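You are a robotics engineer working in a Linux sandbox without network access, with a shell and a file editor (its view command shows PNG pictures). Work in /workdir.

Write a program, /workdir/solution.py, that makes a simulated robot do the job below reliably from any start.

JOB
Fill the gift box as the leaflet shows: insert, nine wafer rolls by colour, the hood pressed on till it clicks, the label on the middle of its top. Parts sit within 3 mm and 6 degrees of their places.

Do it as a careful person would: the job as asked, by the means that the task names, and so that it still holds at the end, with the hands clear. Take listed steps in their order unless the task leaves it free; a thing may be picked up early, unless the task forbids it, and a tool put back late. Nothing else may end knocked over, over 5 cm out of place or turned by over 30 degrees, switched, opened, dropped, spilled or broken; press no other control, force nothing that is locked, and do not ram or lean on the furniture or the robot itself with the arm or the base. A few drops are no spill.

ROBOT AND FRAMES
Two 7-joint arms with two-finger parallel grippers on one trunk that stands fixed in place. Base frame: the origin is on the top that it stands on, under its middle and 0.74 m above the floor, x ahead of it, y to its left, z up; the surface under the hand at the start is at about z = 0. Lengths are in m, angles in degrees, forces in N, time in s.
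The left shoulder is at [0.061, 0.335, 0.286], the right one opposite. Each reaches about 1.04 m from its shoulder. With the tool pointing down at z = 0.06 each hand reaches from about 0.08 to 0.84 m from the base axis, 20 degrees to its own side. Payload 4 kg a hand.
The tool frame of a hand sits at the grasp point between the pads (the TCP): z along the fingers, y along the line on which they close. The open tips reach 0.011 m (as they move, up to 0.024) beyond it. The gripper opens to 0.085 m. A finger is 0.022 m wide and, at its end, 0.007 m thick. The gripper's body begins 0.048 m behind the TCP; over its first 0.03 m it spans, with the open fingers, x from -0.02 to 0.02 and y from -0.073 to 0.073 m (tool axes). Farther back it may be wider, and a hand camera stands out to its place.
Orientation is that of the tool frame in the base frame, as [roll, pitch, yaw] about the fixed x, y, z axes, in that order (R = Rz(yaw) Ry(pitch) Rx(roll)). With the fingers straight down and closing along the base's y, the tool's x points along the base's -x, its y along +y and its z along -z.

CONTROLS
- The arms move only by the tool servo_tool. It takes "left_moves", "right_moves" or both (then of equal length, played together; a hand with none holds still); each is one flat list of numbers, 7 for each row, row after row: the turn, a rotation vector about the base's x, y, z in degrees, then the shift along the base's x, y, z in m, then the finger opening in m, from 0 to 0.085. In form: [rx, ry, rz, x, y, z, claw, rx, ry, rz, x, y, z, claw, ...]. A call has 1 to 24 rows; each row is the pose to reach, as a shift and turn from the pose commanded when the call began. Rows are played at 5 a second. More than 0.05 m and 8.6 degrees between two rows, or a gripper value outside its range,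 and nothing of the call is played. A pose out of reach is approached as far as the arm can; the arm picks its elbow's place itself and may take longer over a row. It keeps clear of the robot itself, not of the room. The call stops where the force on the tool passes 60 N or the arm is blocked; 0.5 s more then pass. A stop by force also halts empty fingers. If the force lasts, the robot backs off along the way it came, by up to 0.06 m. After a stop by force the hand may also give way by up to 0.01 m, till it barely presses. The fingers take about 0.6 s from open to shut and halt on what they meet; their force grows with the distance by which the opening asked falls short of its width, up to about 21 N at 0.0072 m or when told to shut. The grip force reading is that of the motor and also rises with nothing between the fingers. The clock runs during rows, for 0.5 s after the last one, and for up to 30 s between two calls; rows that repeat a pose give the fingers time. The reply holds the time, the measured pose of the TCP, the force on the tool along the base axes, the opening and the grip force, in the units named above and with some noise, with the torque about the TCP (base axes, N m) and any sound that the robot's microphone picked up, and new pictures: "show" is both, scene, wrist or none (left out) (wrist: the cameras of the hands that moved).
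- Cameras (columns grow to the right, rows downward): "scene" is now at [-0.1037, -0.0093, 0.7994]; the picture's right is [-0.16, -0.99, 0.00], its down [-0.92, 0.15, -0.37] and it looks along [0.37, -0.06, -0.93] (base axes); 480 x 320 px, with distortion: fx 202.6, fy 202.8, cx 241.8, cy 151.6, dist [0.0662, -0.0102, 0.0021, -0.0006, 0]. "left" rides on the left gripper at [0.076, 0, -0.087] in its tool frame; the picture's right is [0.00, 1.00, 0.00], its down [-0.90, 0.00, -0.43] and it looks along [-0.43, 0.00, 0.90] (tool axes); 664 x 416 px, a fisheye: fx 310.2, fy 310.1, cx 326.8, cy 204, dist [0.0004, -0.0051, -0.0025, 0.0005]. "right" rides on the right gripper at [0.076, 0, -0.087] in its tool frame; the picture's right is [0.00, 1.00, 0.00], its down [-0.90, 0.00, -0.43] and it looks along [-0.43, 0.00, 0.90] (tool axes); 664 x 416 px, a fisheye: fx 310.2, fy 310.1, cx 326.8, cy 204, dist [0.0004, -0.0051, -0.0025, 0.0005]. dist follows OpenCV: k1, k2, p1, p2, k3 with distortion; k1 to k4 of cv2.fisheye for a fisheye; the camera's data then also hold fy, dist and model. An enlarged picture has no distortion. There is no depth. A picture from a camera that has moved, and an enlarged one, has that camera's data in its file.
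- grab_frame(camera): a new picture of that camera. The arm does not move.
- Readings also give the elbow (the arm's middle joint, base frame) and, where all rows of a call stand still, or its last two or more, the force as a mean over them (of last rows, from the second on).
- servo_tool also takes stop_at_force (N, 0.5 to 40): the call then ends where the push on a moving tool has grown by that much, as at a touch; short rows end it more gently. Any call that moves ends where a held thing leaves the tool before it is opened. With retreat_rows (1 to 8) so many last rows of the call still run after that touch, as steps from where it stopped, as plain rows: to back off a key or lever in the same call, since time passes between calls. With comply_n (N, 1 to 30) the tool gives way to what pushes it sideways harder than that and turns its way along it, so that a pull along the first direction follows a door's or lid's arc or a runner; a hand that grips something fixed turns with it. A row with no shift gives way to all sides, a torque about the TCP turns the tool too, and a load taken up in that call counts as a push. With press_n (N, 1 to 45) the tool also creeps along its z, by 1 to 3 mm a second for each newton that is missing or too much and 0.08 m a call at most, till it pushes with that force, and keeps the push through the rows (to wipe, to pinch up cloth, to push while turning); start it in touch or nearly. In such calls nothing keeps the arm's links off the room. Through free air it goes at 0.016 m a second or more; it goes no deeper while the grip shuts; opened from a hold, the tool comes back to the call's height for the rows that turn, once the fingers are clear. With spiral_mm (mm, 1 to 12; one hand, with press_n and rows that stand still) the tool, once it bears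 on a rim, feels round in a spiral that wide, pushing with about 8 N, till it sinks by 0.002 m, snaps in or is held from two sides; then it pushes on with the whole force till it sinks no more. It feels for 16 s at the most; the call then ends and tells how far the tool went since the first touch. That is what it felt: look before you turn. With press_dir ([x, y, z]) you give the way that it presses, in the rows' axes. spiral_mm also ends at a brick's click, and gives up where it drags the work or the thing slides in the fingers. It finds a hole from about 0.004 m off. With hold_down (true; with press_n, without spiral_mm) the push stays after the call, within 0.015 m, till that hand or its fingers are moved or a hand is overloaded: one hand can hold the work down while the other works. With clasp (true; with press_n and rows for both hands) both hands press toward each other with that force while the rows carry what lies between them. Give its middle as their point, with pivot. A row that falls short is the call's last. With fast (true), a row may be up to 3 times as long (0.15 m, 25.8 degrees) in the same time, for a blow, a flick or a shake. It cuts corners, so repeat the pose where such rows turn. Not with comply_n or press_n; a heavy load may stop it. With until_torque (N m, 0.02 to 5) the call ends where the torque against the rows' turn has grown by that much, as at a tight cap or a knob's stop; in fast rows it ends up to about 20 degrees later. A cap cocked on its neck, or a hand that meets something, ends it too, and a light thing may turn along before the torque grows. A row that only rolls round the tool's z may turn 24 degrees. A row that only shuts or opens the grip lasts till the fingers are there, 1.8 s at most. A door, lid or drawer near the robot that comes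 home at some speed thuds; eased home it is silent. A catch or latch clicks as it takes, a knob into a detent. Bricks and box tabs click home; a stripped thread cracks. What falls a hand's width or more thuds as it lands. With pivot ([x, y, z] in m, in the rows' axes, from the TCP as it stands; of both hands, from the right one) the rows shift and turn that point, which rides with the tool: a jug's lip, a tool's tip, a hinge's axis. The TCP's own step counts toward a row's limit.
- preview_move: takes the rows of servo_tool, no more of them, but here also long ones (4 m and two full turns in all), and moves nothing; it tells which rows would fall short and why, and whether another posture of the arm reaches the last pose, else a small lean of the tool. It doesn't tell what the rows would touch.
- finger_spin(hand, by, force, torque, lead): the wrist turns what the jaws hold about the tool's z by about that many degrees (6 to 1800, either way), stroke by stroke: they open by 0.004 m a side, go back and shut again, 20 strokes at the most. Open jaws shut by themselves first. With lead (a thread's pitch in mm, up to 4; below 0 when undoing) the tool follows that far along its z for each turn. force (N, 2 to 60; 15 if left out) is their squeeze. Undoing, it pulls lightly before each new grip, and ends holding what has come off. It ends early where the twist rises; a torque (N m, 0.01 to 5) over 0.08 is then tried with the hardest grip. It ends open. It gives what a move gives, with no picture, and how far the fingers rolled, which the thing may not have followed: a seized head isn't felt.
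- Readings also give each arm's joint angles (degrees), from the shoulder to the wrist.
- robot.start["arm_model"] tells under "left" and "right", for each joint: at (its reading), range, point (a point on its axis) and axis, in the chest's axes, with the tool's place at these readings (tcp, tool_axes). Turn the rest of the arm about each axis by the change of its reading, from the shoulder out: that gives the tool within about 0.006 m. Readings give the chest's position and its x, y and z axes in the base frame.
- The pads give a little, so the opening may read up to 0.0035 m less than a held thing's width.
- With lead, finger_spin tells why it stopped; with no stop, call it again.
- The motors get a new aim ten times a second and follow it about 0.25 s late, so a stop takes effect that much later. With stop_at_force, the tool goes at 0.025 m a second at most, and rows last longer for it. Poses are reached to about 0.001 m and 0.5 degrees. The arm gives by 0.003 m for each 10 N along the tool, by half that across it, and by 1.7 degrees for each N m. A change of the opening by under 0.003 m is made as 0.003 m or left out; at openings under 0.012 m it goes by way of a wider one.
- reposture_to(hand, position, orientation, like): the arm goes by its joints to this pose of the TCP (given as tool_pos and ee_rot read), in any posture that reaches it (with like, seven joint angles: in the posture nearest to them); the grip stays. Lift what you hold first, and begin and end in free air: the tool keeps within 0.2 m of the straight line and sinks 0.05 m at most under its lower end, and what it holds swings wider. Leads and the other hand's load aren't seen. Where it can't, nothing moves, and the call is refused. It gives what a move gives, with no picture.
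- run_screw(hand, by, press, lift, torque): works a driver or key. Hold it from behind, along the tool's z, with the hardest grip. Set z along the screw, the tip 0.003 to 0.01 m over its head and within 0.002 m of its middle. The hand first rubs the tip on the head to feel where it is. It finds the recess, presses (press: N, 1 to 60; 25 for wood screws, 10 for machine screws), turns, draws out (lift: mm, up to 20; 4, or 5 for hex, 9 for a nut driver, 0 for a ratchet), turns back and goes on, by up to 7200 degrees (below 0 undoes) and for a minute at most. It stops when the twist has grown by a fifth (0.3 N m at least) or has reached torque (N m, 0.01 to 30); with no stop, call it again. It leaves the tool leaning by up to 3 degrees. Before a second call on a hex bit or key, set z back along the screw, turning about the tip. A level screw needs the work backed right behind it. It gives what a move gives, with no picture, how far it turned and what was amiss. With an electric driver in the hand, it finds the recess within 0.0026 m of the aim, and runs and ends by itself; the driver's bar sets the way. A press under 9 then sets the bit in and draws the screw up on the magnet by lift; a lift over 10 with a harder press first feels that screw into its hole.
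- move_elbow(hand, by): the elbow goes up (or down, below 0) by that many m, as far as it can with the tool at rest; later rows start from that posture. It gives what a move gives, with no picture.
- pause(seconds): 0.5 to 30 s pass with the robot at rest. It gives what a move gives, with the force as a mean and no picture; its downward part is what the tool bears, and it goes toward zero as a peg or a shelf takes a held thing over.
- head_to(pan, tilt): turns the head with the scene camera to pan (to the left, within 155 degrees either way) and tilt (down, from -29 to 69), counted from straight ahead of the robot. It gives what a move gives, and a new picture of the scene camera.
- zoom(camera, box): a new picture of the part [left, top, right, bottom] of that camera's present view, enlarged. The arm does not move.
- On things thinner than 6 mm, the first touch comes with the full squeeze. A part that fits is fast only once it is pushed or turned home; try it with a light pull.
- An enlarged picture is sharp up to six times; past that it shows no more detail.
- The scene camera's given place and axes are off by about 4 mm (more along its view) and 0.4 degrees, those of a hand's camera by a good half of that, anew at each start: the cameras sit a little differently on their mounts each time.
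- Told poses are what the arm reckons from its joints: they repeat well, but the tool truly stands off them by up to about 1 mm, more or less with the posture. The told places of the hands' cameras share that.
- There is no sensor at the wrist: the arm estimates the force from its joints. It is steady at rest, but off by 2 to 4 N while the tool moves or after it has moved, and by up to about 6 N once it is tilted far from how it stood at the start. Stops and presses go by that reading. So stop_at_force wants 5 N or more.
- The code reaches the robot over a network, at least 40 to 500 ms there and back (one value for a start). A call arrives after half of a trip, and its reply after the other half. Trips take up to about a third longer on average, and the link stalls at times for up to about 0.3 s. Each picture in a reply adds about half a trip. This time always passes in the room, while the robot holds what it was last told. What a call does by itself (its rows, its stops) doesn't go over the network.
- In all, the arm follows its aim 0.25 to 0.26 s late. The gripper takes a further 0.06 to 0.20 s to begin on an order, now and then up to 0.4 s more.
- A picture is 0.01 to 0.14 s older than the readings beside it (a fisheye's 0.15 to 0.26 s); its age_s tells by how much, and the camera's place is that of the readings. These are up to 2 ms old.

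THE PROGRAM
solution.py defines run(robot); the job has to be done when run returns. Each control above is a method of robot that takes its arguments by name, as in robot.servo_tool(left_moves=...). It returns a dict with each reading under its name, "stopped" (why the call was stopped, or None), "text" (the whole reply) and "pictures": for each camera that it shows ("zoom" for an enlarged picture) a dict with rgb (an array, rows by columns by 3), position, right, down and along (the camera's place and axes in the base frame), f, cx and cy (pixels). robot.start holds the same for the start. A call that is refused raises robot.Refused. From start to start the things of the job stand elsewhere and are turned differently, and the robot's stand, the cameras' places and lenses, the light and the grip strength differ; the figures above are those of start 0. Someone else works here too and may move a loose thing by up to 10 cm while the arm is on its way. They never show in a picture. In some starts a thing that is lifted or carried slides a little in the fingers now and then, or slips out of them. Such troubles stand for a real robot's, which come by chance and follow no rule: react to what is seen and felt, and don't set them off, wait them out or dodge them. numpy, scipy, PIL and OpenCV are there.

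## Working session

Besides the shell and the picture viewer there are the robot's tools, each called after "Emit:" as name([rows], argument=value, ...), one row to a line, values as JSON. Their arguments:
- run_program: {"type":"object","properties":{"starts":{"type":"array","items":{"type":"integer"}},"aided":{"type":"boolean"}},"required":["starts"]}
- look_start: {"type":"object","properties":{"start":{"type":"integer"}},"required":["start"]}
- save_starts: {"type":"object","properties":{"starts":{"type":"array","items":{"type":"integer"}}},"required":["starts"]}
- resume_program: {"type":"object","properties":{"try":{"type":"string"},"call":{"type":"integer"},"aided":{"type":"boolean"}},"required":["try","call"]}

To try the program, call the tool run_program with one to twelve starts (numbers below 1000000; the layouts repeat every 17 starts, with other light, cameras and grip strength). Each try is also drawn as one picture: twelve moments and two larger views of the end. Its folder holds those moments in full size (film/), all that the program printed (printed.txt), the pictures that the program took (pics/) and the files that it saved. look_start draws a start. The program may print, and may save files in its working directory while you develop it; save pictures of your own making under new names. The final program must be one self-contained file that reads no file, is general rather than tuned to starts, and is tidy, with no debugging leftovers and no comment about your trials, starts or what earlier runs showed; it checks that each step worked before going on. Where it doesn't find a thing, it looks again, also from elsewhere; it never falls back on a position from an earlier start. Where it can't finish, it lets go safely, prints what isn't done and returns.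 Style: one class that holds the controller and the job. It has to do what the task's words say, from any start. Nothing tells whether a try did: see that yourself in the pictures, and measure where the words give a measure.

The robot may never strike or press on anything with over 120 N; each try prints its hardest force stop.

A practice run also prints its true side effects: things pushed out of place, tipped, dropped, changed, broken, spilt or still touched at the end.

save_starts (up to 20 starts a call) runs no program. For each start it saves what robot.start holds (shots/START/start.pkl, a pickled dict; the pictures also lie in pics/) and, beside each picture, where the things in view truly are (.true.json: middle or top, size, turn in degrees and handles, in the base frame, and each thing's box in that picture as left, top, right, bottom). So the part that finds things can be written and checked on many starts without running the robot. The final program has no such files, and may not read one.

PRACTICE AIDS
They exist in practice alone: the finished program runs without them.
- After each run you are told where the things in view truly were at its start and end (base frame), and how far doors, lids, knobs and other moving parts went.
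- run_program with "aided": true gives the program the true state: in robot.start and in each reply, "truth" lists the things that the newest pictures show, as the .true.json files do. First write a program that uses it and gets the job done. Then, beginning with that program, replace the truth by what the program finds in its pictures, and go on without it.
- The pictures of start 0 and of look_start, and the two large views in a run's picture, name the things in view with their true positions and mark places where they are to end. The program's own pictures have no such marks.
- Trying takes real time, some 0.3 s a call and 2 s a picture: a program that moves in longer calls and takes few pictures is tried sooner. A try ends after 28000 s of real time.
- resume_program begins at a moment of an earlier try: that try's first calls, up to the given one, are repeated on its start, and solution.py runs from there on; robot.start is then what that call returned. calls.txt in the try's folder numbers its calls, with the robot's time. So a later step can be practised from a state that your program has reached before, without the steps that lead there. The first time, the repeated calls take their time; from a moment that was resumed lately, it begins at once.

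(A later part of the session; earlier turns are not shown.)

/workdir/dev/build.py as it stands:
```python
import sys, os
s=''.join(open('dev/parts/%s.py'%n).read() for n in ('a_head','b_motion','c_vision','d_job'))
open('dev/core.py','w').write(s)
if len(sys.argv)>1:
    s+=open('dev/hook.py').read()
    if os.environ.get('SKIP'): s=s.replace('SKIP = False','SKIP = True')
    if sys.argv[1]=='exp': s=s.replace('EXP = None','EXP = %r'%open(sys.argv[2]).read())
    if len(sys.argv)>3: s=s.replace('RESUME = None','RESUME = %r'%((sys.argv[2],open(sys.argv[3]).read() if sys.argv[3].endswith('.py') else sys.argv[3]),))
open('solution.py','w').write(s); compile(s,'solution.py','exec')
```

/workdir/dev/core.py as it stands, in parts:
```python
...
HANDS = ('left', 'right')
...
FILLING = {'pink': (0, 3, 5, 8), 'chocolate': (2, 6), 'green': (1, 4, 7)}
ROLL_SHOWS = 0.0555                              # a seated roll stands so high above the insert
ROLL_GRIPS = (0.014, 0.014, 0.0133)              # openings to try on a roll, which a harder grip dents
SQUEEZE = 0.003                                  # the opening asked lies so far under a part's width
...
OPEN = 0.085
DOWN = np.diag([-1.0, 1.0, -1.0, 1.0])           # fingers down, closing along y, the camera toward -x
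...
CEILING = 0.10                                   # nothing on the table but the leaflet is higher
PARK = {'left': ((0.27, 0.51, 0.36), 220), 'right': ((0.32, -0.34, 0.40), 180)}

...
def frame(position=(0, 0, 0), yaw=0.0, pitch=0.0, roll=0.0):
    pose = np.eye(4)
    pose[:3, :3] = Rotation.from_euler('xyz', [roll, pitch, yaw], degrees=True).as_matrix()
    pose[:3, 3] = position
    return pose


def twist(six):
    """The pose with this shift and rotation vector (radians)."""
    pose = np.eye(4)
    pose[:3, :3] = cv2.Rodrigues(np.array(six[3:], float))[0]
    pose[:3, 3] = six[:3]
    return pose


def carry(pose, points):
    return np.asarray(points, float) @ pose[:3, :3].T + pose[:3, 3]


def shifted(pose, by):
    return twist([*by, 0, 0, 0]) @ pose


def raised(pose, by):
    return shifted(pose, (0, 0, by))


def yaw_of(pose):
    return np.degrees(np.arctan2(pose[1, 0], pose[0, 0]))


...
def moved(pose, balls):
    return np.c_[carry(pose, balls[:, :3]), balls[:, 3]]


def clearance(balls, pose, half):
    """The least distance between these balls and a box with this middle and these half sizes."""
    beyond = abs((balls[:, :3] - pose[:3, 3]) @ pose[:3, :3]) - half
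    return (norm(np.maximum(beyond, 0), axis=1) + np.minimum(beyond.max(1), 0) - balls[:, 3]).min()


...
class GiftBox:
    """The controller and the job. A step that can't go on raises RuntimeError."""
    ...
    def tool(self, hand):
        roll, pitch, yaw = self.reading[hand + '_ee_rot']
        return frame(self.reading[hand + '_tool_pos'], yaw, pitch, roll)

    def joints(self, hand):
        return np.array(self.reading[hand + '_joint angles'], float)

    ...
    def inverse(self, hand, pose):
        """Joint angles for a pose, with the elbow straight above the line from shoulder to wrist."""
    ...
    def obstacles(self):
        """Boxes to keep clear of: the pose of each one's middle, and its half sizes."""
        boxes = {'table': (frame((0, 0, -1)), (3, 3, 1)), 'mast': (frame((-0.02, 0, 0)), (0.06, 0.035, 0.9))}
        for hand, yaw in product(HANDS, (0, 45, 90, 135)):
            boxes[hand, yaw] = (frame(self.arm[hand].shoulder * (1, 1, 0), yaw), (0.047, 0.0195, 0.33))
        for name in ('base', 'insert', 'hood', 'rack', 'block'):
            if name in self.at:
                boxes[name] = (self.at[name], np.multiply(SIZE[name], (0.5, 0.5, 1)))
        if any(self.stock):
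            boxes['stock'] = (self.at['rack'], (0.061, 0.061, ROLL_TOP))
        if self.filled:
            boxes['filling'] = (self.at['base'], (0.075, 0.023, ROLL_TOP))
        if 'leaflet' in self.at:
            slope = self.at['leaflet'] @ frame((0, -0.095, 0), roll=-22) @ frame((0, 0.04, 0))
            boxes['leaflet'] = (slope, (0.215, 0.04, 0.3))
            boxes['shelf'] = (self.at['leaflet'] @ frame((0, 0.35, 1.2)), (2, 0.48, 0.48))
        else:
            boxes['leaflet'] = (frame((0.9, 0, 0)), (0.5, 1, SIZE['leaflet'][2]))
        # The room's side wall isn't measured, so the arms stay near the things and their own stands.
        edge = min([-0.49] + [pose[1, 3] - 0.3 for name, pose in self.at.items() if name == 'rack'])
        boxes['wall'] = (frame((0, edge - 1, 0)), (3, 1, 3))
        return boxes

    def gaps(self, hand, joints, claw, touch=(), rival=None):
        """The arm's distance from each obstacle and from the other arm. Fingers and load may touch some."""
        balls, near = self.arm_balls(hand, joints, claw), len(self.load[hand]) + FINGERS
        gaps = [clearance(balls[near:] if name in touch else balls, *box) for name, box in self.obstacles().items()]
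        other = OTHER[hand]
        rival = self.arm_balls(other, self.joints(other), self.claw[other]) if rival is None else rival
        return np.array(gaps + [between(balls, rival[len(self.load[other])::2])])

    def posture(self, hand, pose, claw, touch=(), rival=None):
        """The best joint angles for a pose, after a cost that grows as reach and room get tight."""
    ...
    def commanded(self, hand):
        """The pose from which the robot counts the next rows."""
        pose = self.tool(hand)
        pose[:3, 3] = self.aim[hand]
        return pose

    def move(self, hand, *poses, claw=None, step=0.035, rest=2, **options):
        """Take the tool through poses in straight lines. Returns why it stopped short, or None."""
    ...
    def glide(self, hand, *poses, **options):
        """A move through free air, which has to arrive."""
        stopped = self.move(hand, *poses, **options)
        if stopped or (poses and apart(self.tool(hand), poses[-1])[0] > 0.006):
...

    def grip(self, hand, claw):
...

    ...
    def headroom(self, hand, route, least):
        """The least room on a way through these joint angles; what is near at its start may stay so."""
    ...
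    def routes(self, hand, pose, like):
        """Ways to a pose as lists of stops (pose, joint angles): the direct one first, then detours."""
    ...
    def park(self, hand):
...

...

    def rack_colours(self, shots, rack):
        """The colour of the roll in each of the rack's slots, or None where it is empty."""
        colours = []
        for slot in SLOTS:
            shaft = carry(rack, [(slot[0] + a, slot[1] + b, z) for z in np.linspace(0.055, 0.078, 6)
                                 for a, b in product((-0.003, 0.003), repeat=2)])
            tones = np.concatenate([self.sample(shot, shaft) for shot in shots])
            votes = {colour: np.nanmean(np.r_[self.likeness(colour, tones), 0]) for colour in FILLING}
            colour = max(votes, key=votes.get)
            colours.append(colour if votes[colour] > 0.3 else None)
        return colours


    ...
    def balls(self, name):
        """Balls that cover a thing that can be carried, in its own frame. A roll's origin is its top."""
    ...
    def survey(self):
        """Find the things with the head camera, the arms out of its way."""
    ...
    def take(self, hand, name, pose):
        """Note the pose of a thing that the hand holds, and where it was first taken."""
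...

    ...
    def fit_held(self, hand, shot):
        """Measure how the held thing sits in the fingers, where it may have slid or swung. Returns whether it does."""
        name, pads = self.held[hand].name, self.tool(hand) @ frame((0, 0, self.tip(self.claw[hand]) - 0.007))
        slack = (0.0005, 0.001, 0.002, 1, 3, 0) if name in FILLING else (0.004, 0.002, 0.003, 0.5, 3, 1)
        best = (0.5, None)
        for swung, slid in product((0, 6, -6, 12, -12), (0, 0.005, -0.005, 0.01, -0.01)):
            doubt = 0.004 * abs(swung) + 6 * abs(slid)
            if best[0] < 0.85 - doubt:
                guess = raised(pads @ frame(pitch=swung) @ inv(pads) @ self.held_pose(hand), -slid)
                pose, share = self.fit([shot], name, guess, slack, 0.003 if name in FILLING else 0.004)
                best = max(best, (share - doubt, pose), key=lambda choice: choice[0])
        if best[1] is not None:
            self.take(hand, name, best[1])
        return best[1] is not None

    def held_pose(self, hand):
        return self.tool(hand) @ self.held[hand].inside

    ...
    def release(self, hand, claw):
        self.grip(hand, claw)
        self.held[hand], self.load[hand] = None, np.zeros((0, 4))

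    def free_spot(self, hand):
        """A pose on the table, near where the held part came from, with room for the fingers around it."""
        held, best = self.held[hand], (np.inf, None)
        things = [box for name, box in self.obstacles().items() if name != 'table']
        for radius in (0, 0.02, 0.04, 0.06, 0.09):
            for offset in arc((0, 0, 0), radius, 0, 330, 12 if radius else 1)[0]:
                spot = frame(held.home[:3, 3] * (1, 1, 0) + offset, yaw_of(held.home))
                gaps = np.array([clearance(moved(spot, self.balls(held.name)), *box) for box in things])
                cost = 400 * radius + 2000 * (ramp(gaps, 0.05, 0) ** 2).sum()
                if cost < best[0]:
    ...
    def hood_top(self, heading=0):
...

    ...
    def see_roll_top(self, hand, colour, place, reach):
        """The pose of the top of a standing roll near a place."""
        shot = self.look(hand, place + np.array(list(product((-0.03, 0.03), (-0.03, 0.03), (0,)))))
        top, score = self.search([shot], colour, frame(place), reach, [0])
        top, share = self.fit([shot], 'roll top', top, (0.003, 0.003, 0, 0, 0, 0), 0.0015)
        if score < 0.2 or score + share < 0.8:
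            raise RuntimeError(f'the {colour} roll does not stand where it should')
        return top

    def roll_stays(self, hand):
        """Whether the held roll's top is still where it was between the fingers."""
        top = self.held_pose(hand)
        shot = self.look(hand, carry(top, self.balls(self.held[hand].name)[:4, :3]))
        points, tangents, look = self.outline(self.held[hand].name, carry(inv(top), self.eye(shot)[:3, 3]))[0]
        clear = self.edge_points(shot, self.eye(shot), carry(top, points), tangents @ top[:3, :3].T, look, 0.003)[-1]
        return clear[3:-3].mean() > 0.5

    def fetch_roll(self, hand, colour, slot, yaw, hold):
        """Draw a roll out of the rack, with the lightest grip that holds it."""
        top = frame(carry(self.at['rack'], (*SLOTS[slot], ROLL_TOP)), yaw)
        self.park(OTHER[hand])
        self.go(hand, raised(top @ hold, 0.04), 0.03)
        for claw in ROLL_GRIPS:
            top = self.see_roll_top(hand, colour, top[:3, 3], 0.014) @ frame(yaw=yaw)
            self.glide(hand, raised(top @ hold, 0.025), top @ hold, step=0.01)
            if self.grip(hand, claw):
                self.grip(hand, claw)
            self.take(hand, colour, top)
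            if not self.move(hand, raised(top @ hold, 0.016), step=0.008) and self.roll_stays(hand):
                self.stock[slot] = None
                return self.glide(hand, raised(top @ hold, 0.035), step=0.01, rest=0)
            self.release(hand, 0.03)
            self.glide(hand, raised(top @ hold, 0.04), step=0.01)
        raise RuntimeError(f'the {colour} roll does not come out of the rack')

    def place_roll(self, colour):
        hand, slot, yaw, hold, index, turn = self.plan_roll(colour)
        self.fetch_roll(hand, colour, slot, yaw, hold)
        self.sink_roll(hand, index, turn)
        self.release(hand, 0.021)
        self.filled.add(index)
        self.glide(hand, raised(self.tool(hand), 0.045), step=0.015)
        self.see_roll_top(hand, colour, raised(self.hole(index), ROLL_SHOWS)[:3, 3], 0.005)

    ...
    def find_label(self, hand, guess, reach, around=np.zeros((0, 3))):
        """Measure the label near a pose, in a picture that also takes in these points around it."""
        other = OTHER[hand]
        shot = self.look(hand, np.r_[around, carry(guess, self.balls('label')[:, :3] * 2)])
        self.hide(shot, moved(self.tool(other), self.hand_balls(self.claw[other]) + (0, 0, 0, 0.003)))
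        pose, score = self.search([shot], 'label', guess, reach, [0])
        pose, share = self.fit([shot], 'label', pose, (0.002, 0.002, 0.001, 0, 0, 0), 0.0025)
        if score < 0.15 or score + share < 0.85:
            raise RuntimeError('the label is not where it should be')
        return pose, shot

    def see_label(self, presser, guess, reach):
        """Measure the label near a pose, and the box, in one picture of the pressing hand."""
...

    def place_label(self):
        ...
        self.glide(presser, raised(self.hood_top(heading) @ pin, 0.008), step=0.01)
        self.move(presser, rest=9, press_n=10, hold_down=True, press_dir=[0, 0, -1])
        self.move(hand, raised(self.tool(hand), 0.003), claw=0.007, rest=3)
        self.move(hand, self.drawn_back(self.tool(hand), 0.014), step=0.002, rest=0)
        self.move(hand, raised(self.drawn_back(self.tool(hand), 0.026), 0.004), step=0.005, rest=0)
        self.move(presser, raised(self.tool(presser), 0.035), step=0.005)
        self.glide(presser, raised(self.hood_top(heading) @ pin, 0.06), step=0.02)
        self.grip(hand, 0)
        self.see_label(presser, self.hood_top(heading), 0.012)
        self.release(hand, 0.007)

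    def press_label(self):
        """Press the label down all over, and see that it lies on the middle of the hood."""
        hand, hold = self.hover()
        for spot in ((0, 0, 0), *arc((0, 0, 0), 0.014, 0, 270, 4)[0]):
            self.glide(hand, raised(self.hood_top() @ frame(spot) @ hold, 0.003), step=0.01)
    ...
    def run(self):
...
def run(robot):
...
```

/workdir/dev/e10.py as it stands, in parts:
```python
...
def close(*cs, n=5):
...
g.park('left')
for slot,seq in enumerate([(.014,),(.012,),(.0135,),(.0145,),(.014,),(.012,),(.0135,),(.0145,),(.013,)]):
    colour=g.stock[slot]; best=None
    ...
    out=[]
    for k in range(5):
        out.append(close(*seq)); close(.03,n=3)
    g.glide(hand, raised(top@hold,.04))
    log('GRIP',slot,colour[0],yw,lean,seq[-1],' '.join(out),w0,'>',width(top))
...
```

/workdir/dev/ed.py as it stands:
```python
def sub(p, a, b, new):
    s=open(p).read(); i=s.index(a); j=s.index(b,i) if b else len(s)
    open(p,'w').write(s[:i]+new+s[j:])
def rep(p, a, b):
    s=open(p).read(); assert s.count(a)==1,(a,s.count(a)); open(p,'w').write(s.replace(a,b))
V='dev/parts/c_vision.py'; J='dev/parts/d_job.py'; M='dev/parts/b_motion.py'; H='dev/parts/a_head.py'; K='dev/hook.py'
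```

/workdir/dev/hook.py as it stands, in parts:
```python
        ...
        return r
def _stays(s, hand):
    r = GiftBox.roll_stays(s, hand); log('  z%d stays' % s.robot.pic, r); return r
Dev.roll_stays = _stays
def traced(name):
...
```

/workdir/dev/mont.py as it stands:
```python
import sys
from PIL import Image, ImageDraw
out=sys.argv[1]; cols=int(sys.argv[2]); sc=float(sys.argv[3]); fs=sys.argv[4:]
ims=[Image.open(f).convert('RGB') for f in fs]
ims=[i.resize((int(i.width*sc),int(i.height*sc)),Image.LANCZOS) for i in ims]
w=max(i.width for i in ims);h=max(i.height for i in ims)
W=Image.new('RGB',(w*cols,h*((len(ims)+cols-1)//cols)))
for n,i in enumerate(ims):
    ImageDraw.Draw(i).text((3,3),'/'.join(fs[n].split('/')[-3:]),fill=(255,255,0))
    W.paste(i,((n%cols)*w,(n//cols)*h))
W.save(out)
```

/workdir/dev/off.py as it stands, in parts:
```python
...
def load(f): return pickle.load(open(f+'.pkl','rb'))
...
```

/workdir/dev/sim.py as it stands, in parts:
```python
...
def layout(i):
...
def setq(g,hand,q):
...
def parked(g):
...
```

Emit:
resume_program(try="033_start10", call=76)

```text
start 10: the program ran to its end; ended at 466 s after 163 calls; force stops 0; side effects: gift pink broken; gift pink broken; gift green broken; gift green broken; gift green broken; picture: runs/039_start10/film.png
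truly, at the start (base frame, m): gift box base middle [0.269, 0.012, 0.01], turned 178.0 degrees; holed insert middle [0.202, 0.268, 0.015], turned 119.0 degrees; pink wafer roll middle [0.215, -0.168, 0.048], turned -90.0 degrees; pink wafer roll middle [0.215, -0.22, 0.048], turned -90.0 degrees; pink wafer roll middle [0.215, -0.272, 0.048], turned -90.0 degrees; pink wafer roll middle [0.265, -0.168, 0.048], turned -90.0 degrees; chocolate wafer roll middle [0.265, -0.22, 0.048], turned -90.0 degrees; chocolate wafer roll middle [0.265, -0.272, 0.048], turned -90.0 degrees; green wafer roll middle [0.315, -0.168, 0.048], turned -90.0 degrees; green wafer roll middle [0.315, -0.22, 0.048], turned -90.0 degrees; green wafer roll middle [0.315, -0.272, 0.048], turned -90.0 degrees; gift label middle [0.387, 0.034, 0.046], turned -96.0 degrees; clear hood middle [0.338, 0.235, 0.043], turned -82.0 degrees; leaflet middle [0.567, -0.002, 0.133], turned -88.0 degrees; label block middle [0.412, 0.032, 0.023], turned -96.0 degrees; roll rack middle [0.265, -0.22, 0.015], turned -90.0 degrees
truly, at the end (base frame, m): gift box base middle [0.265, 0.011, 0.01], turned 178.0 degrees; holed insert middle [0.265, 0.011, 0.019], turned -2.0 degrees; pink wafer roll middle [0.215, -0.168, 0.048], turned -90.0 degrees; pink wafer roll middle [0.215, -0.219, 0.048], turned -90.0 degrees; pink wafer roll middle [0.215, -0.272, 0.048], turned -90.0 degrees; pink wafer roll middle [0.265, -0.167, 0.048], turned -90.0 degrees; chocolate wafer roll middle [0.265, -0.22, 0.048], turned -90.0 degrees; chocolate wafer roll middle [0.265, -0.271, 0.048], turned -90.0 degrees; green wafer roll middle [0.315, -0.168, 0.048], turned -90.0 degrees; green wafer roll middle [0.315, -0.22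, 0.048], turned -90.0 degrees; green wafer roll middle [0.316, -0.271, 0.048], turned -90.0 degrees; gift label middle [0.387, 0.034, 0.046], turned -96.0 degrees; clear hood middle [0.338, 0.235, 0.043], turned -82.0 degrees; roll rack middle [0.265, -0.22, 0.015], turned -90.0 degrees; label block middle [0.412, 0.032, 0.023], turned -96.0 degrees; tea towel middle [0.224, 0.57, 0.023], its own corners [[0.286, 0.671, 0.034], [0.172, 0.653, 0.001], [0.217, 0.522, 0.058], [0.32, 0.506, 0.005]], 26% lying open
```

```bash
cd /workdir && python dev/build.py dev /workdir/runs/038_start7/s062_place_roll.pkl dev/e10.py
```

```text
(no output)
```

Emit:
resume_program(try="038_start7", call=62)

```text
start 7: the program ran to its end; ended at 356 s after 145 calls; force stops 0; side effects: none; picture: runs/040_start7/film.png
truly, at the start (base frame, m): gift box base middle [0.215, -0.003, 0.01], turned -112.0 degrees; holed insert middle [0.171, 0.254, 0.015], turned 84.0 degrees; pink wafer roll middle [0.164, -0.209, 0.048], turned -90.0 degrees; pink wafer roll middle [0.164, -0.261, 0.048], turned -90.0 degrees; pink wafer roll middle [0.164, -0.313, 0.048], turned -90.0 degrees; pink wafer roll middle [0.214, -0.209, 0.048], turned -90.0 degrees; chocolate wafer roll middle [0.214, -0.261, 0.048], turned -90.0 degrees; chocolate wafer roll middle [0.214, -0.313, 0.048], turned -90.0 degrees; green wafer roll middle [0.264, -0.209, 0.048], turned -90.0 degrees; green wafer roll middle [0.264, -0.261, 0.048], turned -90.0 degrees; green wafer roll middle [0.264, -0.313, 0.048], turned -90.0 degrees; gift label middle [0.326, -0.01, 0.046], turned -94.0 degrees; clear hood middle [0.285, 0.233, 0.043], turned -102.0 degrees; leaflet middle [0.503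, -0.075, 0.133], turned -90.0 degrees; label block middle [0.352, -0.012, 0.023], turned -94.0 degrees; roll rack middle [0.214, -0.261, 0.015], turned -90.0 degrees
truly, at the end (base frame, m): gift box base middle [0.216, -0.001, 0.01], turned -111.0 degrees; holed insert middle [0.216, -0.002, 0.019], turned 68.0 degrees; pink wafer roll middle [0.164, -0.209, 0.048], turned -90.0 degrees; pink wafer roll middle [0.164, -0.26, 0.048], turned -90.0 degrees; pink wafer roll middle [0.164, -0.313, 0.048], turned -90.0 degrees; pink wafer roll middle [0.214, -0.21, 0.048], turned -90.0 degrees; chocolate wafer roll middle [0.214, -0.261, 0.048], turned -90.0 degrees; chocolate wafer roll middle [0.214, -0.313, 0.048], turned -90.0 degrees; green wafer roll middle [0.265, -0.209, 0.048], turned -90.0 degrees; green wafer roll middle [0.264, -0.262, 0.048], turned -90.0 degrees; green wafer roll middle [0.263, -0.314, 0.048], turned -90.0 degrees; gift label middle [0.326, -0.01, 0.046], turned -94.0 degrees; clear hood middle [0.285, 0.233, 0.043], turned -102.0 degrees; roll rack middle [0.214, -0.261, 0.015], turned -90.0 degrees; label block middle [0.352, -0.012, 0.023], turned -94.0 degrees; leaflet middle [0.503, -0.075, 0.133], turned -90.0 degrees
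```

```bash
cd /workdir && grep -h GRIP runs/039*/log.txt runs/040*/log.txt | cut -c1-300
```

```text
GRIP 0 p 225 8 0.014 14.8/1.0 14.3/1.0 14.3/1.2 14.8/1.0 14.0/2.0 15.4 > 15.5
GRIP 1 p 210 0 0.012 13.7/4.5 13.2/5.8 13.7/5.0 13.7/4.5 12.0/0.1! 15.6 > 10.5
GRIP 2 g 210 0 0.0135 14.3/2.3 13.7/4.5 14.0/3.2 13.2/0.1! 13.2/0.0 15.5 > 12.8
GRIP 3 p 210 8 0.0145 14.8/1.0 14.8/0.9 15.1/0.1 15.1/0.7 14.8/1.2 15.6 > 15.6
GRIP 4 c 60 0 0.014 16.0/0.0! 14.0/0.0 14.0/0.1 14.0/0.1 14.0/0.0 15.0 > 13.1
GRIP 5 g 300 0 0.012 12.3/0.0! 12.3/0.0 12.3/0.0 12.3/0.1 12.3/0.1 14.1 > 10.0
GRIP 6 p 210 14 0.0135 14.3/2.4 14.0/2.1 14.0/0.0! 14.0/0.1 14.0/0.0 15.6 > 12.4
GRIP 7 c 210 8 0.0145 15.1/0.4 14.8/1.3 14.8/0.8 15.1/0.7 15.1/0.9 15.5 > 15.4
GRIP 8 g 300 0 0.013 13.7/4.7 14.0/2.9 14.0/3.7 14.0/3.1 13.2/0.1! 14.2 > 12.7
GRIP G 29.9
GRIP 0 p 225 14 0.014 14.4/1.7 14.9/1.1 14.4/1.5 14.9/1.1 14.4/1.4 15.2 > 15.3
GRIP 1 p 225 8 0.012 13.7/2.7 13.7/2.8 13.2/3.5 13.7/2.9 13.7/2.4 15.3 > 15.2
GRIP 2 g 60 0 0.0135 14.4/1.8 14.4/2.0 14.4/2.0 14.4/2.4 14.4/2.6 15.0 > 15.1
GRIP 3 p 210 25 0.0145 15.1/0.9 14.9/1.7 15.1/0.6 14.9/0.7 15.1/0.9 15.6 > 15.6
GRIP 4 c 210 14 0.014 14.9/1.4 14.4/0.6! 14.4/1.5 14.9/0.2 14.4/0.7 15.5 > 14.7
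GRIP 5 g 210 8 0.012 13.9/3.4 13.7/4.2 13.9/3.1 13.7/4.0 13.9/3.3 15.5 > 15.5
GRIP 7 c 210 20 0.0145 15.1/1.1 15.1/0.8 14.9/1.5 15.1/1.4 15.1/0.8 15.4 > 15.3
GRIP 8 g 150 8 0.013 14.4/2.0 14.4/2.1 14.4/2.8 14.4/2.0 14.4/2.4 14.6 > 14.5
GRIP G 19.8
```

```bash
cd /workdir && ls runs/039_start10/z*.png | tr '\n' ' '; Z=($(ls runs/039_start10/z*.png)); python dev/mont.py /tmp/m.png 4 0.55 ${Z[4]} ${Z[5]} ${Z[16]} ${Z[17]}; python -c "
from PIL import Image; im=Image.open('/tmp/m.png'); print(im.size)"
```

```text
runs/039_start10/z080.png runs/039_start10/z081.png runs/039_start10/z094.png runs/039_start10/z098.png runs/039_start10/z099.png runs/039_start10/z112.png runs/039_start10/z116.png runs/039_start10/z117.png runs/039_start10/z130.png runs/039_start10/z134.png runs/039_start10/z135.png runs/039_start10/z148.png runs/039_start10/z152.png runs/039_start10/z153.png runs/039_start10/z166.png runs/039_start10/z170.png runs/039_start10/z171.png runs/039_start10/z184.png runs/039_start10/z188.png runs/039_start10/z189.png runs/039_start10/z202.png runs/039_start10/z206.png runs/039_start10/z207.png runs/039_start10/z220.png runs/039_start10/z224.png runs/039_start10/z225.png runs/039_start10/z238.png (1460, 365)
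```

View /tmp/m.png

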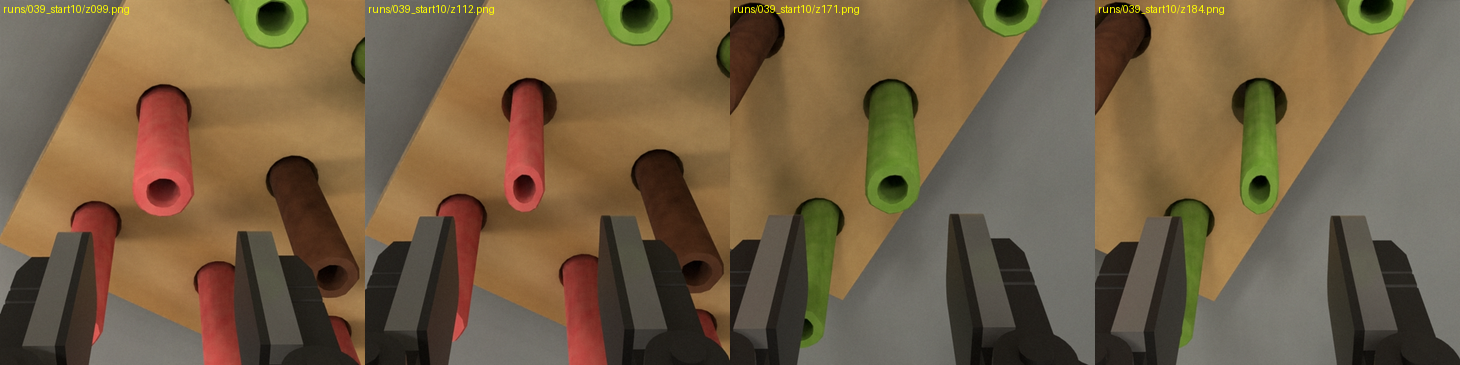

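```bash
cd /workdir && python - <<'EOF'
s=open('dev/e10.py').read()
s=s.replace("[(.014,),(.012,),(.0135,),(.0145,),(.014,),(.012,),(.0135,),(.0145,),(.013,)]","[(.0146,),(.0148,),(.015,),(.0152,),(.0177,.0146),(.0179,.0148),(.0144,),(.0146,),(.0175,.0144)]")
s=s.replace("""    for k in range(5):
        out.append(close(*seq)); close(.03,n=3)
""","""    for k in range(14):
        out.append(close(*seq).split('/')[1])
        if k%5==0:
            g.take(hand,colour,top); st=g.move(hand,raised(top@hold,.016),step=.016); out[-1]+='('+'!'*bool(st)+'ny'[int(g.roll_stays(hand))]+')'; g.move(hand,top@hold,step=.008)
        close(.03,n=3)
    g.held[hand]=None; g.load[hand]=np.zeros((0,4))
""")
open('dev/e11.py','w').write(s)
EOF
python dev/build.py dev /workdir/runs/033_start10/s076_place_roll.pkl dev/e11.py
```

```text
(no output)
```

Emit:
resume_program(try="033_start10", call=76)

```text
start 10: the program ran to its end; ended at 904 s after 406 calls; force stops 0; side effects: none; picture: runs/041_start10/film.png
truly, at the start (base frame, m): gift box base middle [0.269, 0.012, 0.01], turned 178.0 degrees; holed insert middle [0.202, 0.268, 0.015], turned 119.0 degrees; pink wafer roll middle [0.215, -0.168, 0.048], turned -90.0 degrees; pink wafer roll middle [0.215, -0.22, 0.048], turned -90.0 degrees; pink wafer roll middle [0.215, -0.272, 0.048], turned -90.0 degrees; pink wafer roll middle [0.265, -0.168, 0.048], turned -90.0 degrees; chocolate wafer roll middle [0.265, -0.22, 0.048], turned -90.0 degrees; chocolate wafer roll middle [0.265, -0.272, 0.048], turned -90.0 degrees; green wafer roll middle [0.315, -0.168, 0.048], turned -90.0 degrees; green wafer roll middle [0.315, -0.22, 0.048], turned -90.0 degrees; green wafer roll middle [0.315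, -0.272, 0.048], turned -90.0 degrees; gift label middle [0.387, 0.034, 0.046], turned -96.0 degrees; clear hood middle [0.338, 0.235, 0.043], turned -82.0 degrees; leaflet middle [0.567, -0.002, 0.133], turned -88.0 degrees; label block middle [0.412, 0.032, 0.023], turned -96.0 degrees; roll rack middle [0.265, -0.22, 0.015], turned -90.0 degrees
truly, at the end (base frame, m): gift box base middle [0.265, 0.011, 0.01], turned 178.0 degrees; holed insert middle [0.265, 0.011, 0.019], turned -2.0 degrees; pink wafer roll middle [0.215, -0.168, 0.048], turned -90.0 degrees; pink wafer roll middle [0.216, -0.22, 0.048], turned -92.0 degrees; pink wafer roll middle [0.215, -0.273, 0.048], turned -91.0 degrees; pink wafer roll middle [0.266, -0.169, 0.048], turned -89.0 degrees; chocolate wafer roll middle [0.266, -0.22, 0.048], turned -91.0 degrees; chocolate wafer roll middle [0.264, -0.271, 0.048], turned -90.0 degrees; green wafer roll middle [0.315, -0.167, 0.048], turned -90.0 degrees; green wafer roll middle [0.314, -0.221, 0.048], turned -90.0 degrees; green wafer roll middle [0.315, -0.272, 0.048], turned -90.0 degrees; gift label middle [0.387, 0.034, 0.046], turned -96.0 degrees; clear hood middle [0.338, 0.235, 0.043], turned -82.0 degrees; roll rack middle [0.265, -0.22, 0.015], turned -90.0 degrees; label block middle [0.412, 0.032, 0.023], turned -96.0 degrees; tea towel middle [0.224, 0.57, 0.023], its own corners [[0.286, 0.671, 0.034], [0.172, 0.653, 0.001], [0.217, 0.522, 0.058], [0.32, 0.506, 0.005]], 26% lying open
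```

```bash
cd /workdir && grep -h GRIP runs/041*/log.txt | cut -c1-300
```

```text
GRIP 0 p 225 8 0.0146 0.8(y) 1.1 0.4 0.1 0.0 0.2(n) 0.0 0.0 0.1 0.1 0.0(n) 0.0 0.0 0.1 15.4 > 15.3
GRIP 1 p 210 0 0.0148 0.5(y) 0.4 0.7 0.6 0.4 0.6(y) 1.1 1.3 0.8 0.6 0.6(y) 0.1 2.3 1.1 15.6 > 15.6
GRIP 2 g 210 0 0.015 0.6(y) 0.6 0.2 0.1 0.3 0.7(y) 1.1 0.7 0.4 0.1 0.1(y) 1.3 0.9 0.5 15.6 > 15.6
GRIP 3 p 210 8 0.0152 0.6(y) 0.9 0.4 0.5 0.0 0.0(n) 0.2 0.1 0.0 0.1 0.0(n) 0.1 0.1 0.2 15.5 > 15.7
GRIP 4 c 60 0 0.0146 0.5(y) 0.3 0.2 1.2 0.9 0.2(y) 0.2 1.6 1.5 0.3 0.1(y) 0.0 1.5 0.4 15.0 > 15.0
GRIP 5 g 300 0 0.0148 0.1(y) 0.1 0.6 1.1 0.8 1.1(y) 0.3 0.3 1.1 0.6 0.8(y) 0.9 0.7 0.2 14.2 > 14.0
GRIP 6 p 210 14 0.0144 1.1(y) 0.7 0.1 1.6 1.5 0.6(y) 1.8 1.2 0.6 2.5 1.2(y) 1.1 0.6 1.6 15.6 > 15.4
GRIP 7 c 210 8 0.0146 1.1(y) 0.8 0.7 0.3 1.1 1.1(y) 0.9 0.5 1.7 0.5 0.8(y) 0.7 1.4 1.2 15.5 > 15.3
GRIP 8 g 300 0 0.0144 0.3(y) 1.9 1.2 4.3 0.8 4.1(!y) 1.0 1.0 0.7 1.4 1.2(y) 0.8 1.6 1.2 14.2 > 14.2
GRIP G 33.8
```

```bash
cd /workdir; awk '/> fetch_part/{f=1} f' runs/038_start13/log.txt | grep -v "  z" | head -14 | sed 's/,//g' | cut -c1-250; awk '/> place_label/{f=1} f' runs/038_start7/log.txt | grep -v " err" | grep -B12 -m1 "^! " | sed 's/,//g' | cut -c1-170; grep "< plan_peeling" runs/038_start7/log.txt | cut -c1-200
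```

```text
> fetch_part #38 ['insert']
> plan_part #38 ['insert']
< plan_part ['right' '[40.0 0.0 39.8|180.0 0.0 -0.0]' 0]
  #39 REFUSED reposture_to it found no way there; nothing moved
  #40 120s rep r [213.7 234.3 151.2] [179.6 -0.2 13.8] F [-0.3 -1.9 1.3] g 85.3 0.0 [75 44 0 68 0 67 -61]  
  #41 REFUSED reposture_to it found no way there; nothing moved
  #42 123s rep r [198.7 313.4 147.3] [179.5 -0.1 46.3] F [-1.2 -0.6 0.3] g 85.3 0.0 [78 56 0 44 0 79 -31]  
  #43 REFUSED reposture_to it found no way there; nothing moved
  #44 126s ser r [179.9 352.9 140.3] [-180.0 0.0 69.6] F [-0.5 -0.9 1.4] g 85.3 0.0   ["right hand out of reach approached as far as the arm can: row 4 (row 4: the arm would meet the robot's body; short by 0.005 m and 3.0 degrees)"]
       err [7.7 -12.2 3.1|0.0 0.0 -9.4]
! fetch_part: the right hand did not get through: out of reach
! place_insert: the right hand did not get through: out of reach
  T trouble  base [197 14 10] yaw 137.0 tilt 0 z [0 20] | nsert [162 322 15] yaw 79.0 tilt 0 z [0 30] |  roll [165 -118 48] yaw -90.0 tilt 0 z [5 90] |  roll [165 -170 48] yaw -90.0 tilt 0 z [5 90] |  roll [165 -222 48] yaw -90.0 tilt 0 z [5 90] |  r
> let_go #45 []
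  #352 644s ser l [342.7 168.1 72.4] [-110.2 -0.2 -173.4] F [-2.9 1.2 -1.6] g 0.4 18.1   
  #353 647s ser l [328.9 287.9 76.2] [-110.2 -0.2 -173.4] F [-1.5 0.8 -2.2] g 0.4 17.7   
  T  label [333 251 66] yaw -172.0 tilt 10 z [60 72] |  hood [217 0 53] yaw -111.0 tilt 0 z [10 96]
  #355 648s ser l [328.3 287.2 162.3] [-109.9 0.2 -173.8] F [-0.3 3.6 -0.2] g 0.4 18.1   
  #356 REFUSED reposture_to it found no way there; nothing moved
  #357 652s rep l [303.0 387.8 222.1] [-163.8 37.1 107.9] F [-0.4 0.5 0.4] g 0.4 17.9 [-42 20 1 114 -24 79 -46]  
  #358 656s rep l [270.0 509.7 360.1] [179.9 -0.2 40.2] F [-1.9 -1.6 1.1] g 0.4 17.5 [-40 -5 0 101 0 83 0]  
  #359 657s ser l [270.2 509.6 360.0] [-179.8 0.2 39.7] F [-2.4 -1.9 2.0] g 0.4 18.1   
  #360 662s ser r [338.2 -11.6 36.9] [-180.0 -10.1 176.6] F [-0.6 -0.5 -1.7] g 70.1 18.2   
  #361 663s ser r [338.3 -11.5 36.9] [-180.0 -10.1 176.5] F [-0.8 -0.7 -1.2] g 70.1 18.8   
  #362 666s ser r [338.4 -11.3 35.9] [-180.0 -10.1 176.5] F [-0.2 -0.4 -0.8] g 85.2 0.0   
  #363 667s ser r [338.2 -11.2 138.7] [179.9 -10.1 176.5] F [0.2 -1.6 -1.2] g 85.2 0.1   
! place_label: the right arm has no free way
< plan_peeling ['right', '[0.0 -11.3 35.6|-180.0 -10.0 -90.0]', '[350.3 108.4 0.0|0.0 0.0 -173.6]', 90, 0.12]
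```

```bash
cd /workdir && python dev/mont.py /tmp/m.png 2 1.0 runs/038_start13/film/$(ls runs/038_start13/film | sed -n 8p) runs/038_start7/film/$(ls runs/038_start7/film | sed -n 12p); ls runs/038_start13/film; cat dev/sim.py | head -60; cat dev/rp.py
```

```text
00_0s.png
01_15s.png
02_34s.png
03_54s.png
04_85s.png
05_110s.png
06_133s.png
07_144s.png
08_157s.png
09_172s.png
10_195s.png
11_196s.png
"""offline planner harness"""
import pickle, json, glob, time, sys
exec(open('dev/core.py').read())
np.set_printoptions(precision=3, suppress=True, linewidth=190)
NAMES={'gift box base':'base','holed insert':'insert','clear hood':'hood','roll rack':'rack','label block':'block','leaflet':'leaflet'}
class R:
    class Refused(Exception): pass
def layout(i):
    r=R(); r.start=pickle.load(open('shots/%d/start.pkl'%i,'rb')); g=GiftBox(r)
    for f in glob.glob('shots/%d/pics/*.true.json'%i):
        T=json.load(open(f)); T=T['things'] if isinstance(T,dict) else T
        for t in T:
            if t['name'] in NAMES: g.at[NAMES[t['name']]]=frame([*t['centre'][:2],0],t['yaw'])
    g.stock=['pink','pink','green','pink','chocolate','green','pink','chocolate','green']
    return g
def setq(g,hand,q):
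    T=g.forward(hand,q)[1]; g.reading[hand+'_joint angles']=list(q); g.reading[hand+'_tool_pos']=list(T[:3,3]); g.reading[hand+'_ee_rot']=list(Rotation.from_matrix(T[:3,:3]).as_euler('xyz',degrees=True))
def parked(g):
    for h in HANDS: setq(g,h,g.inverse(h,frame(PARK[h][0],PARK[h][1])@DOWN)[0])
def lean_of(hold): return -round(np.degrees(np.arctan2(hold[2,0],-hold[2,2])))
"""replay harness: rebuild a shot + controller state from a run's zNNN.pkl"""
import pickle, sys, time, re, glob
exec(open('dev/core.py').read())
_h=open('dev/hook.py').read(); exec(_h[_h.index('def P(p)'):_h.index('class Spy')]); exec(_h[_h.index('def overlay'):_h.index('def state')])
np.set_printoptions(precision=3, suppress=True, linewidth=190)
class R:
    class Refused(Exception): pass
def shot_of(run,n):
    d=pickle.load(open('%s/z%03d.pkl'%(run,n),'rb')); r=R(); r.start=pickle.load(open('shots/0/start.pkl','rb')); g=GiftBox(r)
    g.reading.update(d['reading']); g.trim=d['trim']; g.table_tone=d['tone']; g.at=d['at']; g.filled=d['filled']; g.mount=d['mount']; g.truth=d['truth']
    for k in ('done','stock','claw','load'):
        if k in d: setattr(g,k,d[k])
    pic=dict(d['pic'],rgb=cv2.imread('%s/z%03d.png'%(run,n))[...,::-1].copy()); c=d['camera']
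    s=g.develop(c,pic,None); s.rgb=pic['rgb']
    if c!='scene': g.hide(s,moved(g.tool(c),g.hand_balls(g.reading[c+'_finger_gap'])[:FINGERS]))
    return g,s
def parse(t):
    v=[float(x) for x in re.findall(r'-?\d+\.?\d*',t)]; return frame(np.array(v[:3])/1000,v[5],v[4],v[3])
def fits(run,name):
    for l in open(run+'/log.txt'):
        m=re.match(r'  z(\d+) fit (%s) ([\d.]+) (\[.*?\]) d (\[.*?\])'%name,l)
        if m: yield int(m[1]),m[2],float(m[3]),parse(m[4]),parse(m[4])@np.linalg.inv(parse(m[5]))
```

View /tmp/m.png

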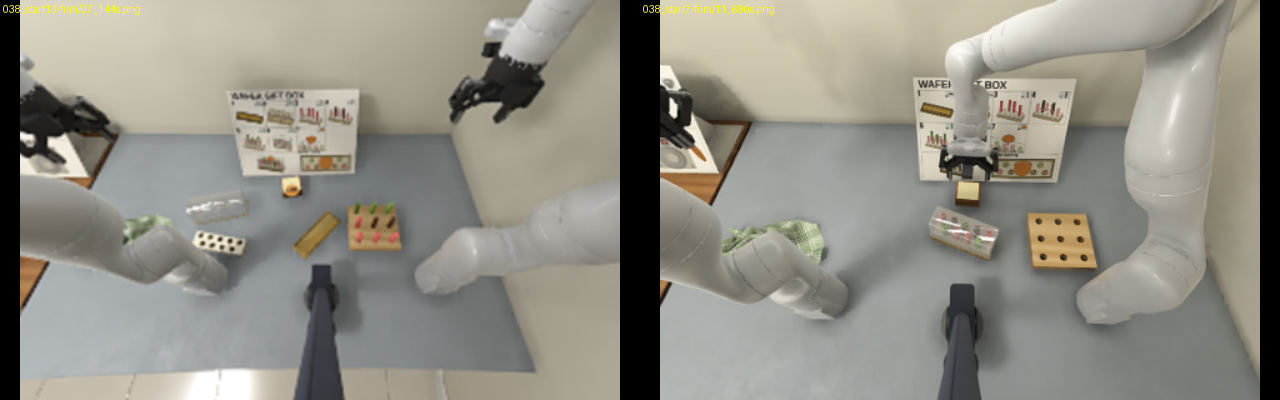

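```bash
cd /workdir && ls runs/038_start7/s3*; cat > dev/p7.py <<'EOF'
exec(open('dev/sim.py').read())
g=layout(7); g.__dict__.update(pickle.load(open(sorted(glob.glob('runs/038_start7/s3*survey.pkl'))[0],'rb')))
parked(g)
pose=frame((.3382,-.0112,.1387),176.5,-10.1,179.9); qs=g.inverse('right',pose); print(qs); setq(g,'right',qs[0])
names=list(g.obstacles())+['rival']
gp=g.gaps('right',qs[0],OPEN); print({str(n):round(v*1000) for n,v in zip(names,gp) if v<.03}, g.load['right'].shape, g.claw)
goal=frame(*PARK['right'])@DOWN; like=g.posture('right',goal,OPEN)[1]; print(like)
for k,route in enumerate(g.routes('right',goal,like)):
    if k>8: break
    if not all(route): print(k,'none'); continue
    R_=[qs[0]]+[j for _,j in route]; worst=(9,)
    for a,b in zip(R_,R_[1:]):
        for q in np.linspace(a,b,12)[1:]:
            x=g.gaps('right',q,OPEN)+np.maximum(.02-gp,0); worst=min(worst,(round(x.min()*1000),str(names[x.argmin()])))
    print(k,round(g.headroom('right',R_,-1)*1000),worst)
EOF
python dev/p7.py; grep -E " rep r " runs/038_start7/log.txt | tail -2 | sed 's/,//g' | cut -c1-150
```

```text
runs/038_start7/s364_survey.pkl
[array([ 43.352,  31.118,   0.   ,  99.027,  -8.858,  57.042, 138.434])]
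{} (0, 4) {'left': 0, 'right': 0.085}
[-2.43  -7.428  0.    96.262  0.002 91.164  2.433]
0 -20 (-19, 'shelf')
1 -54 (-51, 'shelf')
2 none
3 none
4 -41 (-41, 'shelf')
5 -41 (-41, 'shelf')
6 -49 (-41, 'shelf')
7 -25 (-25, 'shelf')
8 -25 (-25, 'shelf')
  #302 522s rep r [344.5 -15.3 149.5] [-179.9 0.1 48.1] F [-0.7 0.0 -0.4] g 84.8 0.1 [48 26 0 104 0 49 0]  
  #305 544s rep r [338.9 -10.2 138.4] [-179.9 -9.8 176.4] F [-0.5 -0.3 -0.4] g 84.8 0.0 [40 31 -3 98 -6 56 135]  
```

```bash
cd /workdir && cat > /tmp/edit2.py <<'EOF'
exec(open('dev/ed.py').read())
rep(H,"ROLL_GRIPS = (0.014, 0.014, 0.0133)              #","ROLL_GRIPS = (0.0146, 0.0143)                    #")
rep(H,"((0.32, -0.34, 0.40), 180)","((0.32, -0.34, 0.35), 180)")
rep(H,"((0.27, 0.51, 0.36), 220)","((0.27, 0.51, 0.35), 220)")
rep(M,"(0.047, 0.0195, 0.33))","(0.061, 0.0253, 0.33))")
rep(V,"    def rack_colours(",'''    def best_fit(self, shot, name, guesses, slack, reach):
        """Fit from these guesses, the likeliest first, till one fits well. Returns the best pose and its share."""
        best = (guesses[0], 0.0)
        for rank, guess in enumerate(guesses):
            doubt = 0.03 * np.sqrt(rank)
            if best[1] < 0.85 - doubt:
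                pose, share = self.fit([shot], name, guess, slack, reach)
                best = max(best, (pose, share - doubt), key=lambda choice: choice[1])
        return best

    def rack_colours(''')
sub(J,"        slack = (0.0005, 0.001, 0.002, 1, 3, 0) if name","    def held_pose(",'''        slack = (0.0005, 0.001, 0.002, 1, 3, 0) if name in FILLING else (0.004, 0.002, 0.003, 0.5, 3, 1)
        guesses = [raised(pads @ frame(pitch=swung) @ inv(pads) @ self.held_pose(hand), -slid)
                   for swung, slid in product((0, 6, -6, 12, -12), (0, 0.005, -0.005, 0.01, -0.01))]
        pose, share = self.best_fit(shot, name, guesses, slack, 0.003 if name in FILLING else 0.004)
        if share > 0.5:
            self.take(hand, name, pose)
        return share > 0.5

''')
rep(J,"""        top, share = self.fit([shot], 'roll top', top, (0.003, 0.003, 0, 0, 0, 0), 0.0015)
        if score < 0.2 or score + share < 0.8:""","""        ahead = self.tool(hand)[:3, 0] * (1, 1, 0)
        guesses = [shifted(top, by * ahead) for by in (0, -0.002, 0.002, -0.0035)]
        top, share = self.best_fit(shot, 'roll top', guesses, (0.003, 0.003, 0, 0, 0, 0), 0.0015)
        if score < 0.15 or score + share < 0.8:""")
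sub(J,"    def roll_stays(","    def fetch_roll(",'''    def roll_follows(self, hand, rise):
        """Whether the held roll has followed the hand's last rise, rather than stayed behind."""
        top = frame(self.held_pose(hand)[:3, 3])
        shot = self.look(hand, carry(top, self.balls(self.held[hand].name)[:4, :3]))
        along, behind = (self.fit([shot], 'roll top', raised(top, by), (0.001, 0.001, 0.002, 0, 0, 0), 0.002)[1]
                         for by in (0, -rise))
        return along >= behind

''')
sub(J,"            if self.grip(hand, claw):","    def place_roll(",'''            self.grip(hand, claw)
            self.take(hand, colour, top)
            self.move(hand, raised(top @ hold, 0.016), step=0.008)
            if self.roll_follows(hand, 0.016):
                self.stock[slot] = None
                return self.glide(hand, raised(top @ hold, 0.035), step=0.01, rest=0)
            self.release(hand, 0.03)
            self.glide(hand, raised(top @ hold, 0.04), step=0.01)
        self.shunned += [(hand, top @ frame(yaw=turn) @ hold) for turn in range(0, 360, 15) if abs(turn % 180 - 90) > 30]
        raise RuntimeError(f'the {colour} roll does not come out of the rack')

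''')
rep(J,"self.roll_stays(hand):","self.roll_follows(hand, -0.008):")
rep(J,"""        pose, share = self.fit([shot], 'label', pose, (0.002, 0.002, 0.001, 0, 0, 0), 0.0025)
        if score < 0.15 or score + share < 0.85:""","""        pose, share = self.best_fit(shot, 'label', [pose, guess], (0.002, 0.002, 0.001, 0, 0, 0), 0.0025)
        if max(score, 0.1) + share < 0.85:""")
rep(J,"""        self.see_label(presser, self.hood_top(heading), 0.012)
        self.release(hand, 0.007)
""","""        try:
            self.see_label(presser, self.hood_top(heading), 0.012)
        except RuntimeError:
            self.glide(presser, raised(self.hood_top(heading) @ pin, 0.13), step=0.02)
            self.see_label(presser, self.hood_top(heading), 0.03)
        self.release(hand, 0.007)
""")
rep(K,"""def _stays(s, hand):
    r = GiftBox.roll_stays(s, hand)""","""def _stays(s, hand, rise):
    r = GiftBox.roll_follows(s, hand, rise)""")
rep(K,"Dev.roll_stays","Dev.roll_follows")
EOF
python /tmp/edit2.py && python dev/build.py dev
cat > dev/dry.py <<'EOF'
"""kinematic rehearsal of the whole job with perfect sight:  dry.py layouts... [J=jitter seed] """
exec(open('dev/sim.py').read())
import os
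class Dry(GiftBox):
    def call(s, control, **k):
        if control=='reposture_to':
            h=k['hand']; s.t+=abs(s.joints(h)-k['like']).max()/20+1; setq(s,h,np.array(k['like'])); s.true[h]=s.tool(h)
        elif control=='servo_tool':
            h='left' if 'left_moves' in k else 'right'; rows=np.reshape(k[h+'_moves'],(-1,7)); start=s.commanded(h); s.t+=.2*len(rows)+.7
            for r in rows:
                p=twist([0,0,0,*np.radians(r[:3])])@start; p[:3,3]=start[:3,3]+r[3:6]
                if k.get('stop_at_force',0)>15: s.clicked=True; continue
                qs=s.inverse(h,p)
                if not qs: s.notes.add('noIK %s %s'%(h,s.where())); continue
                q=min(qs,key=lambda q:abs(q-s.joints(h)).sum())
                if abs(q-s.joints(h)).max()>60: s.notes.add('jump %s %s'%(h,s.where()))
                setq(s,h,q); s.reading[h+'_tool_pos']=list(p[:3,3]); s.reading[h+'_ee_rot']=list(Rotation.from_matrix(p[:3,:3]).as_euler('xyz',degrees=True))
                names=list(s.obstacles())+['rival']; gp=s.gaps(h,q,r[6],('table','base','insert','hood','block','stock','filling','rack'))
                if gp.min()<-.001:
                    key='%s %s %s'%(h[0],names[gp.argmin()],s.where()); s.hits[key]=min(s.hits.get(key,0),round(gp.min()*1000))
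            s.reading[h+'_finger_gap']=rows[-1][6]
        return dict(stopped=None,text='',pictures={'scene':None})
    def where(s):
        f=sys._getframe(); out=[]
        while f: out.append(f.f_code.co_name); f=f.f_back
        return [n for n in out if n not in('where','call','move','glide','grip','go','rise','feel')][0]
    def unfold(s): parked(s); s.aim={h:s.tool(h)[:3,3] for h in HANDS}
    def look(s,*a): return None
    def hide(s,*a): pass
    hide_solid=hide
    def survey(s):
        for h in HANDS: s.park(h)
        if not s.at: s.at=dict(s.world); s.stock=['pink','pink','green','pink','chocolate','green','pink','chocolate','green']
    def measure(s,*a,**k): pass
    def measure_box(s,*a): return True
    def fit(s,shots,name,pose,*a): return pose,1.
    def fit_insert(s,shot,pose,*a): return pose,1.
    def fit_held(s,*a): return True
    def holds(s,h): return bool(s.held[h])
    def roll_follows(s,*a): return True
    def see_roll_top(s,h,c,place,r): return frame(place)
    def find_label(s,h,guess,*a): return guess,None
def jitter(g,W,seed):
    """someone moves one loose thing by up to 10 cm to a free place"""
    rng=np.random.default_rng(seed); name=rng.choice(['insert','hood','base','block'] if 'N' not in os.environ else [os.environ['N']]); g.at=dict(W)
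    for _ in range(500):
        a=rng.uniform(0,6.28); d=rng.uniform(.04,.1); p=frame(W[name][:3,3]+(d*np.cos(a),d*np.sin(a),0),yaw_of(W[name])+rng.uniform(-15,15))
        b=moved(p,g.balls(name))
        if p[0,3]>.14 and min(clearance(b,*box) for n,box in g.obstacles().items() if n not in(name,'table'))>.015: W[name]=p; break
    g.at={}; return '%s %s'%(name,np.round(W[name][:2,3]*1000))
if __name__=='__main__':
  import io, contextlib
  for a in sys.argv[1:]:
    i,_,seed=a.partition(':'); i=int(i); g0=layout(i); g=Dry(g0.robot); g.world=g0.at; g.t=0; g.notes=set(); g.hits={}; g.true={}; t=time.time()
    tag=jitter(g,g.world,int(seed)*17+i) if seed else ''
    out=io.StringIO()
    with contextlib.redirect_stdout(out): g.run()
    L=out.getvalue().splitlines(); print(a,tag,'OK' if 'filled' in L[-1] else 'FAIL '+L[-1][10:30],sorted(set(L[:-1])) or '',g.notes or '',g.hits or '','%ds/%ds'%(g.t,time.time()-t),flush=True)
EOF
(timeout 560 python dev/dry.py 0 1 2 3 4 5 6 7 8 > /tmp/a.txt 2>&1 & timeout 560 python dev/dry.py 9 10 11 12 13 14 15 16 > /tmp/b.txt 2>&1; wait); cat /tmp/a.txt /tmp/b.txt | cut -c1-330
```

```text
0  OK ['Trouble: the insert does not go into the base.']   751s/20s
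1  OK    662s/13s
2  OK    680s/15s
3  FAIL label, pressing the  ['Trouble: the right hand did not get through: out of reach.']   652s/45s
4  OK    673s/17s
5  OK    679s/19s
6  OK    644s/15s
7  OK ['Trouble: the insert does not go into the base.']   758s/14s
8  OK    699s/10s
9  OK    654s/23s
10  OK    686s/21s
11  OK    674s/15s
12  OK    666s/16s
13  OK    715s/23s
14  OK    672s/25s
15  OK    627s/20s
16  OK    698s/18s
```

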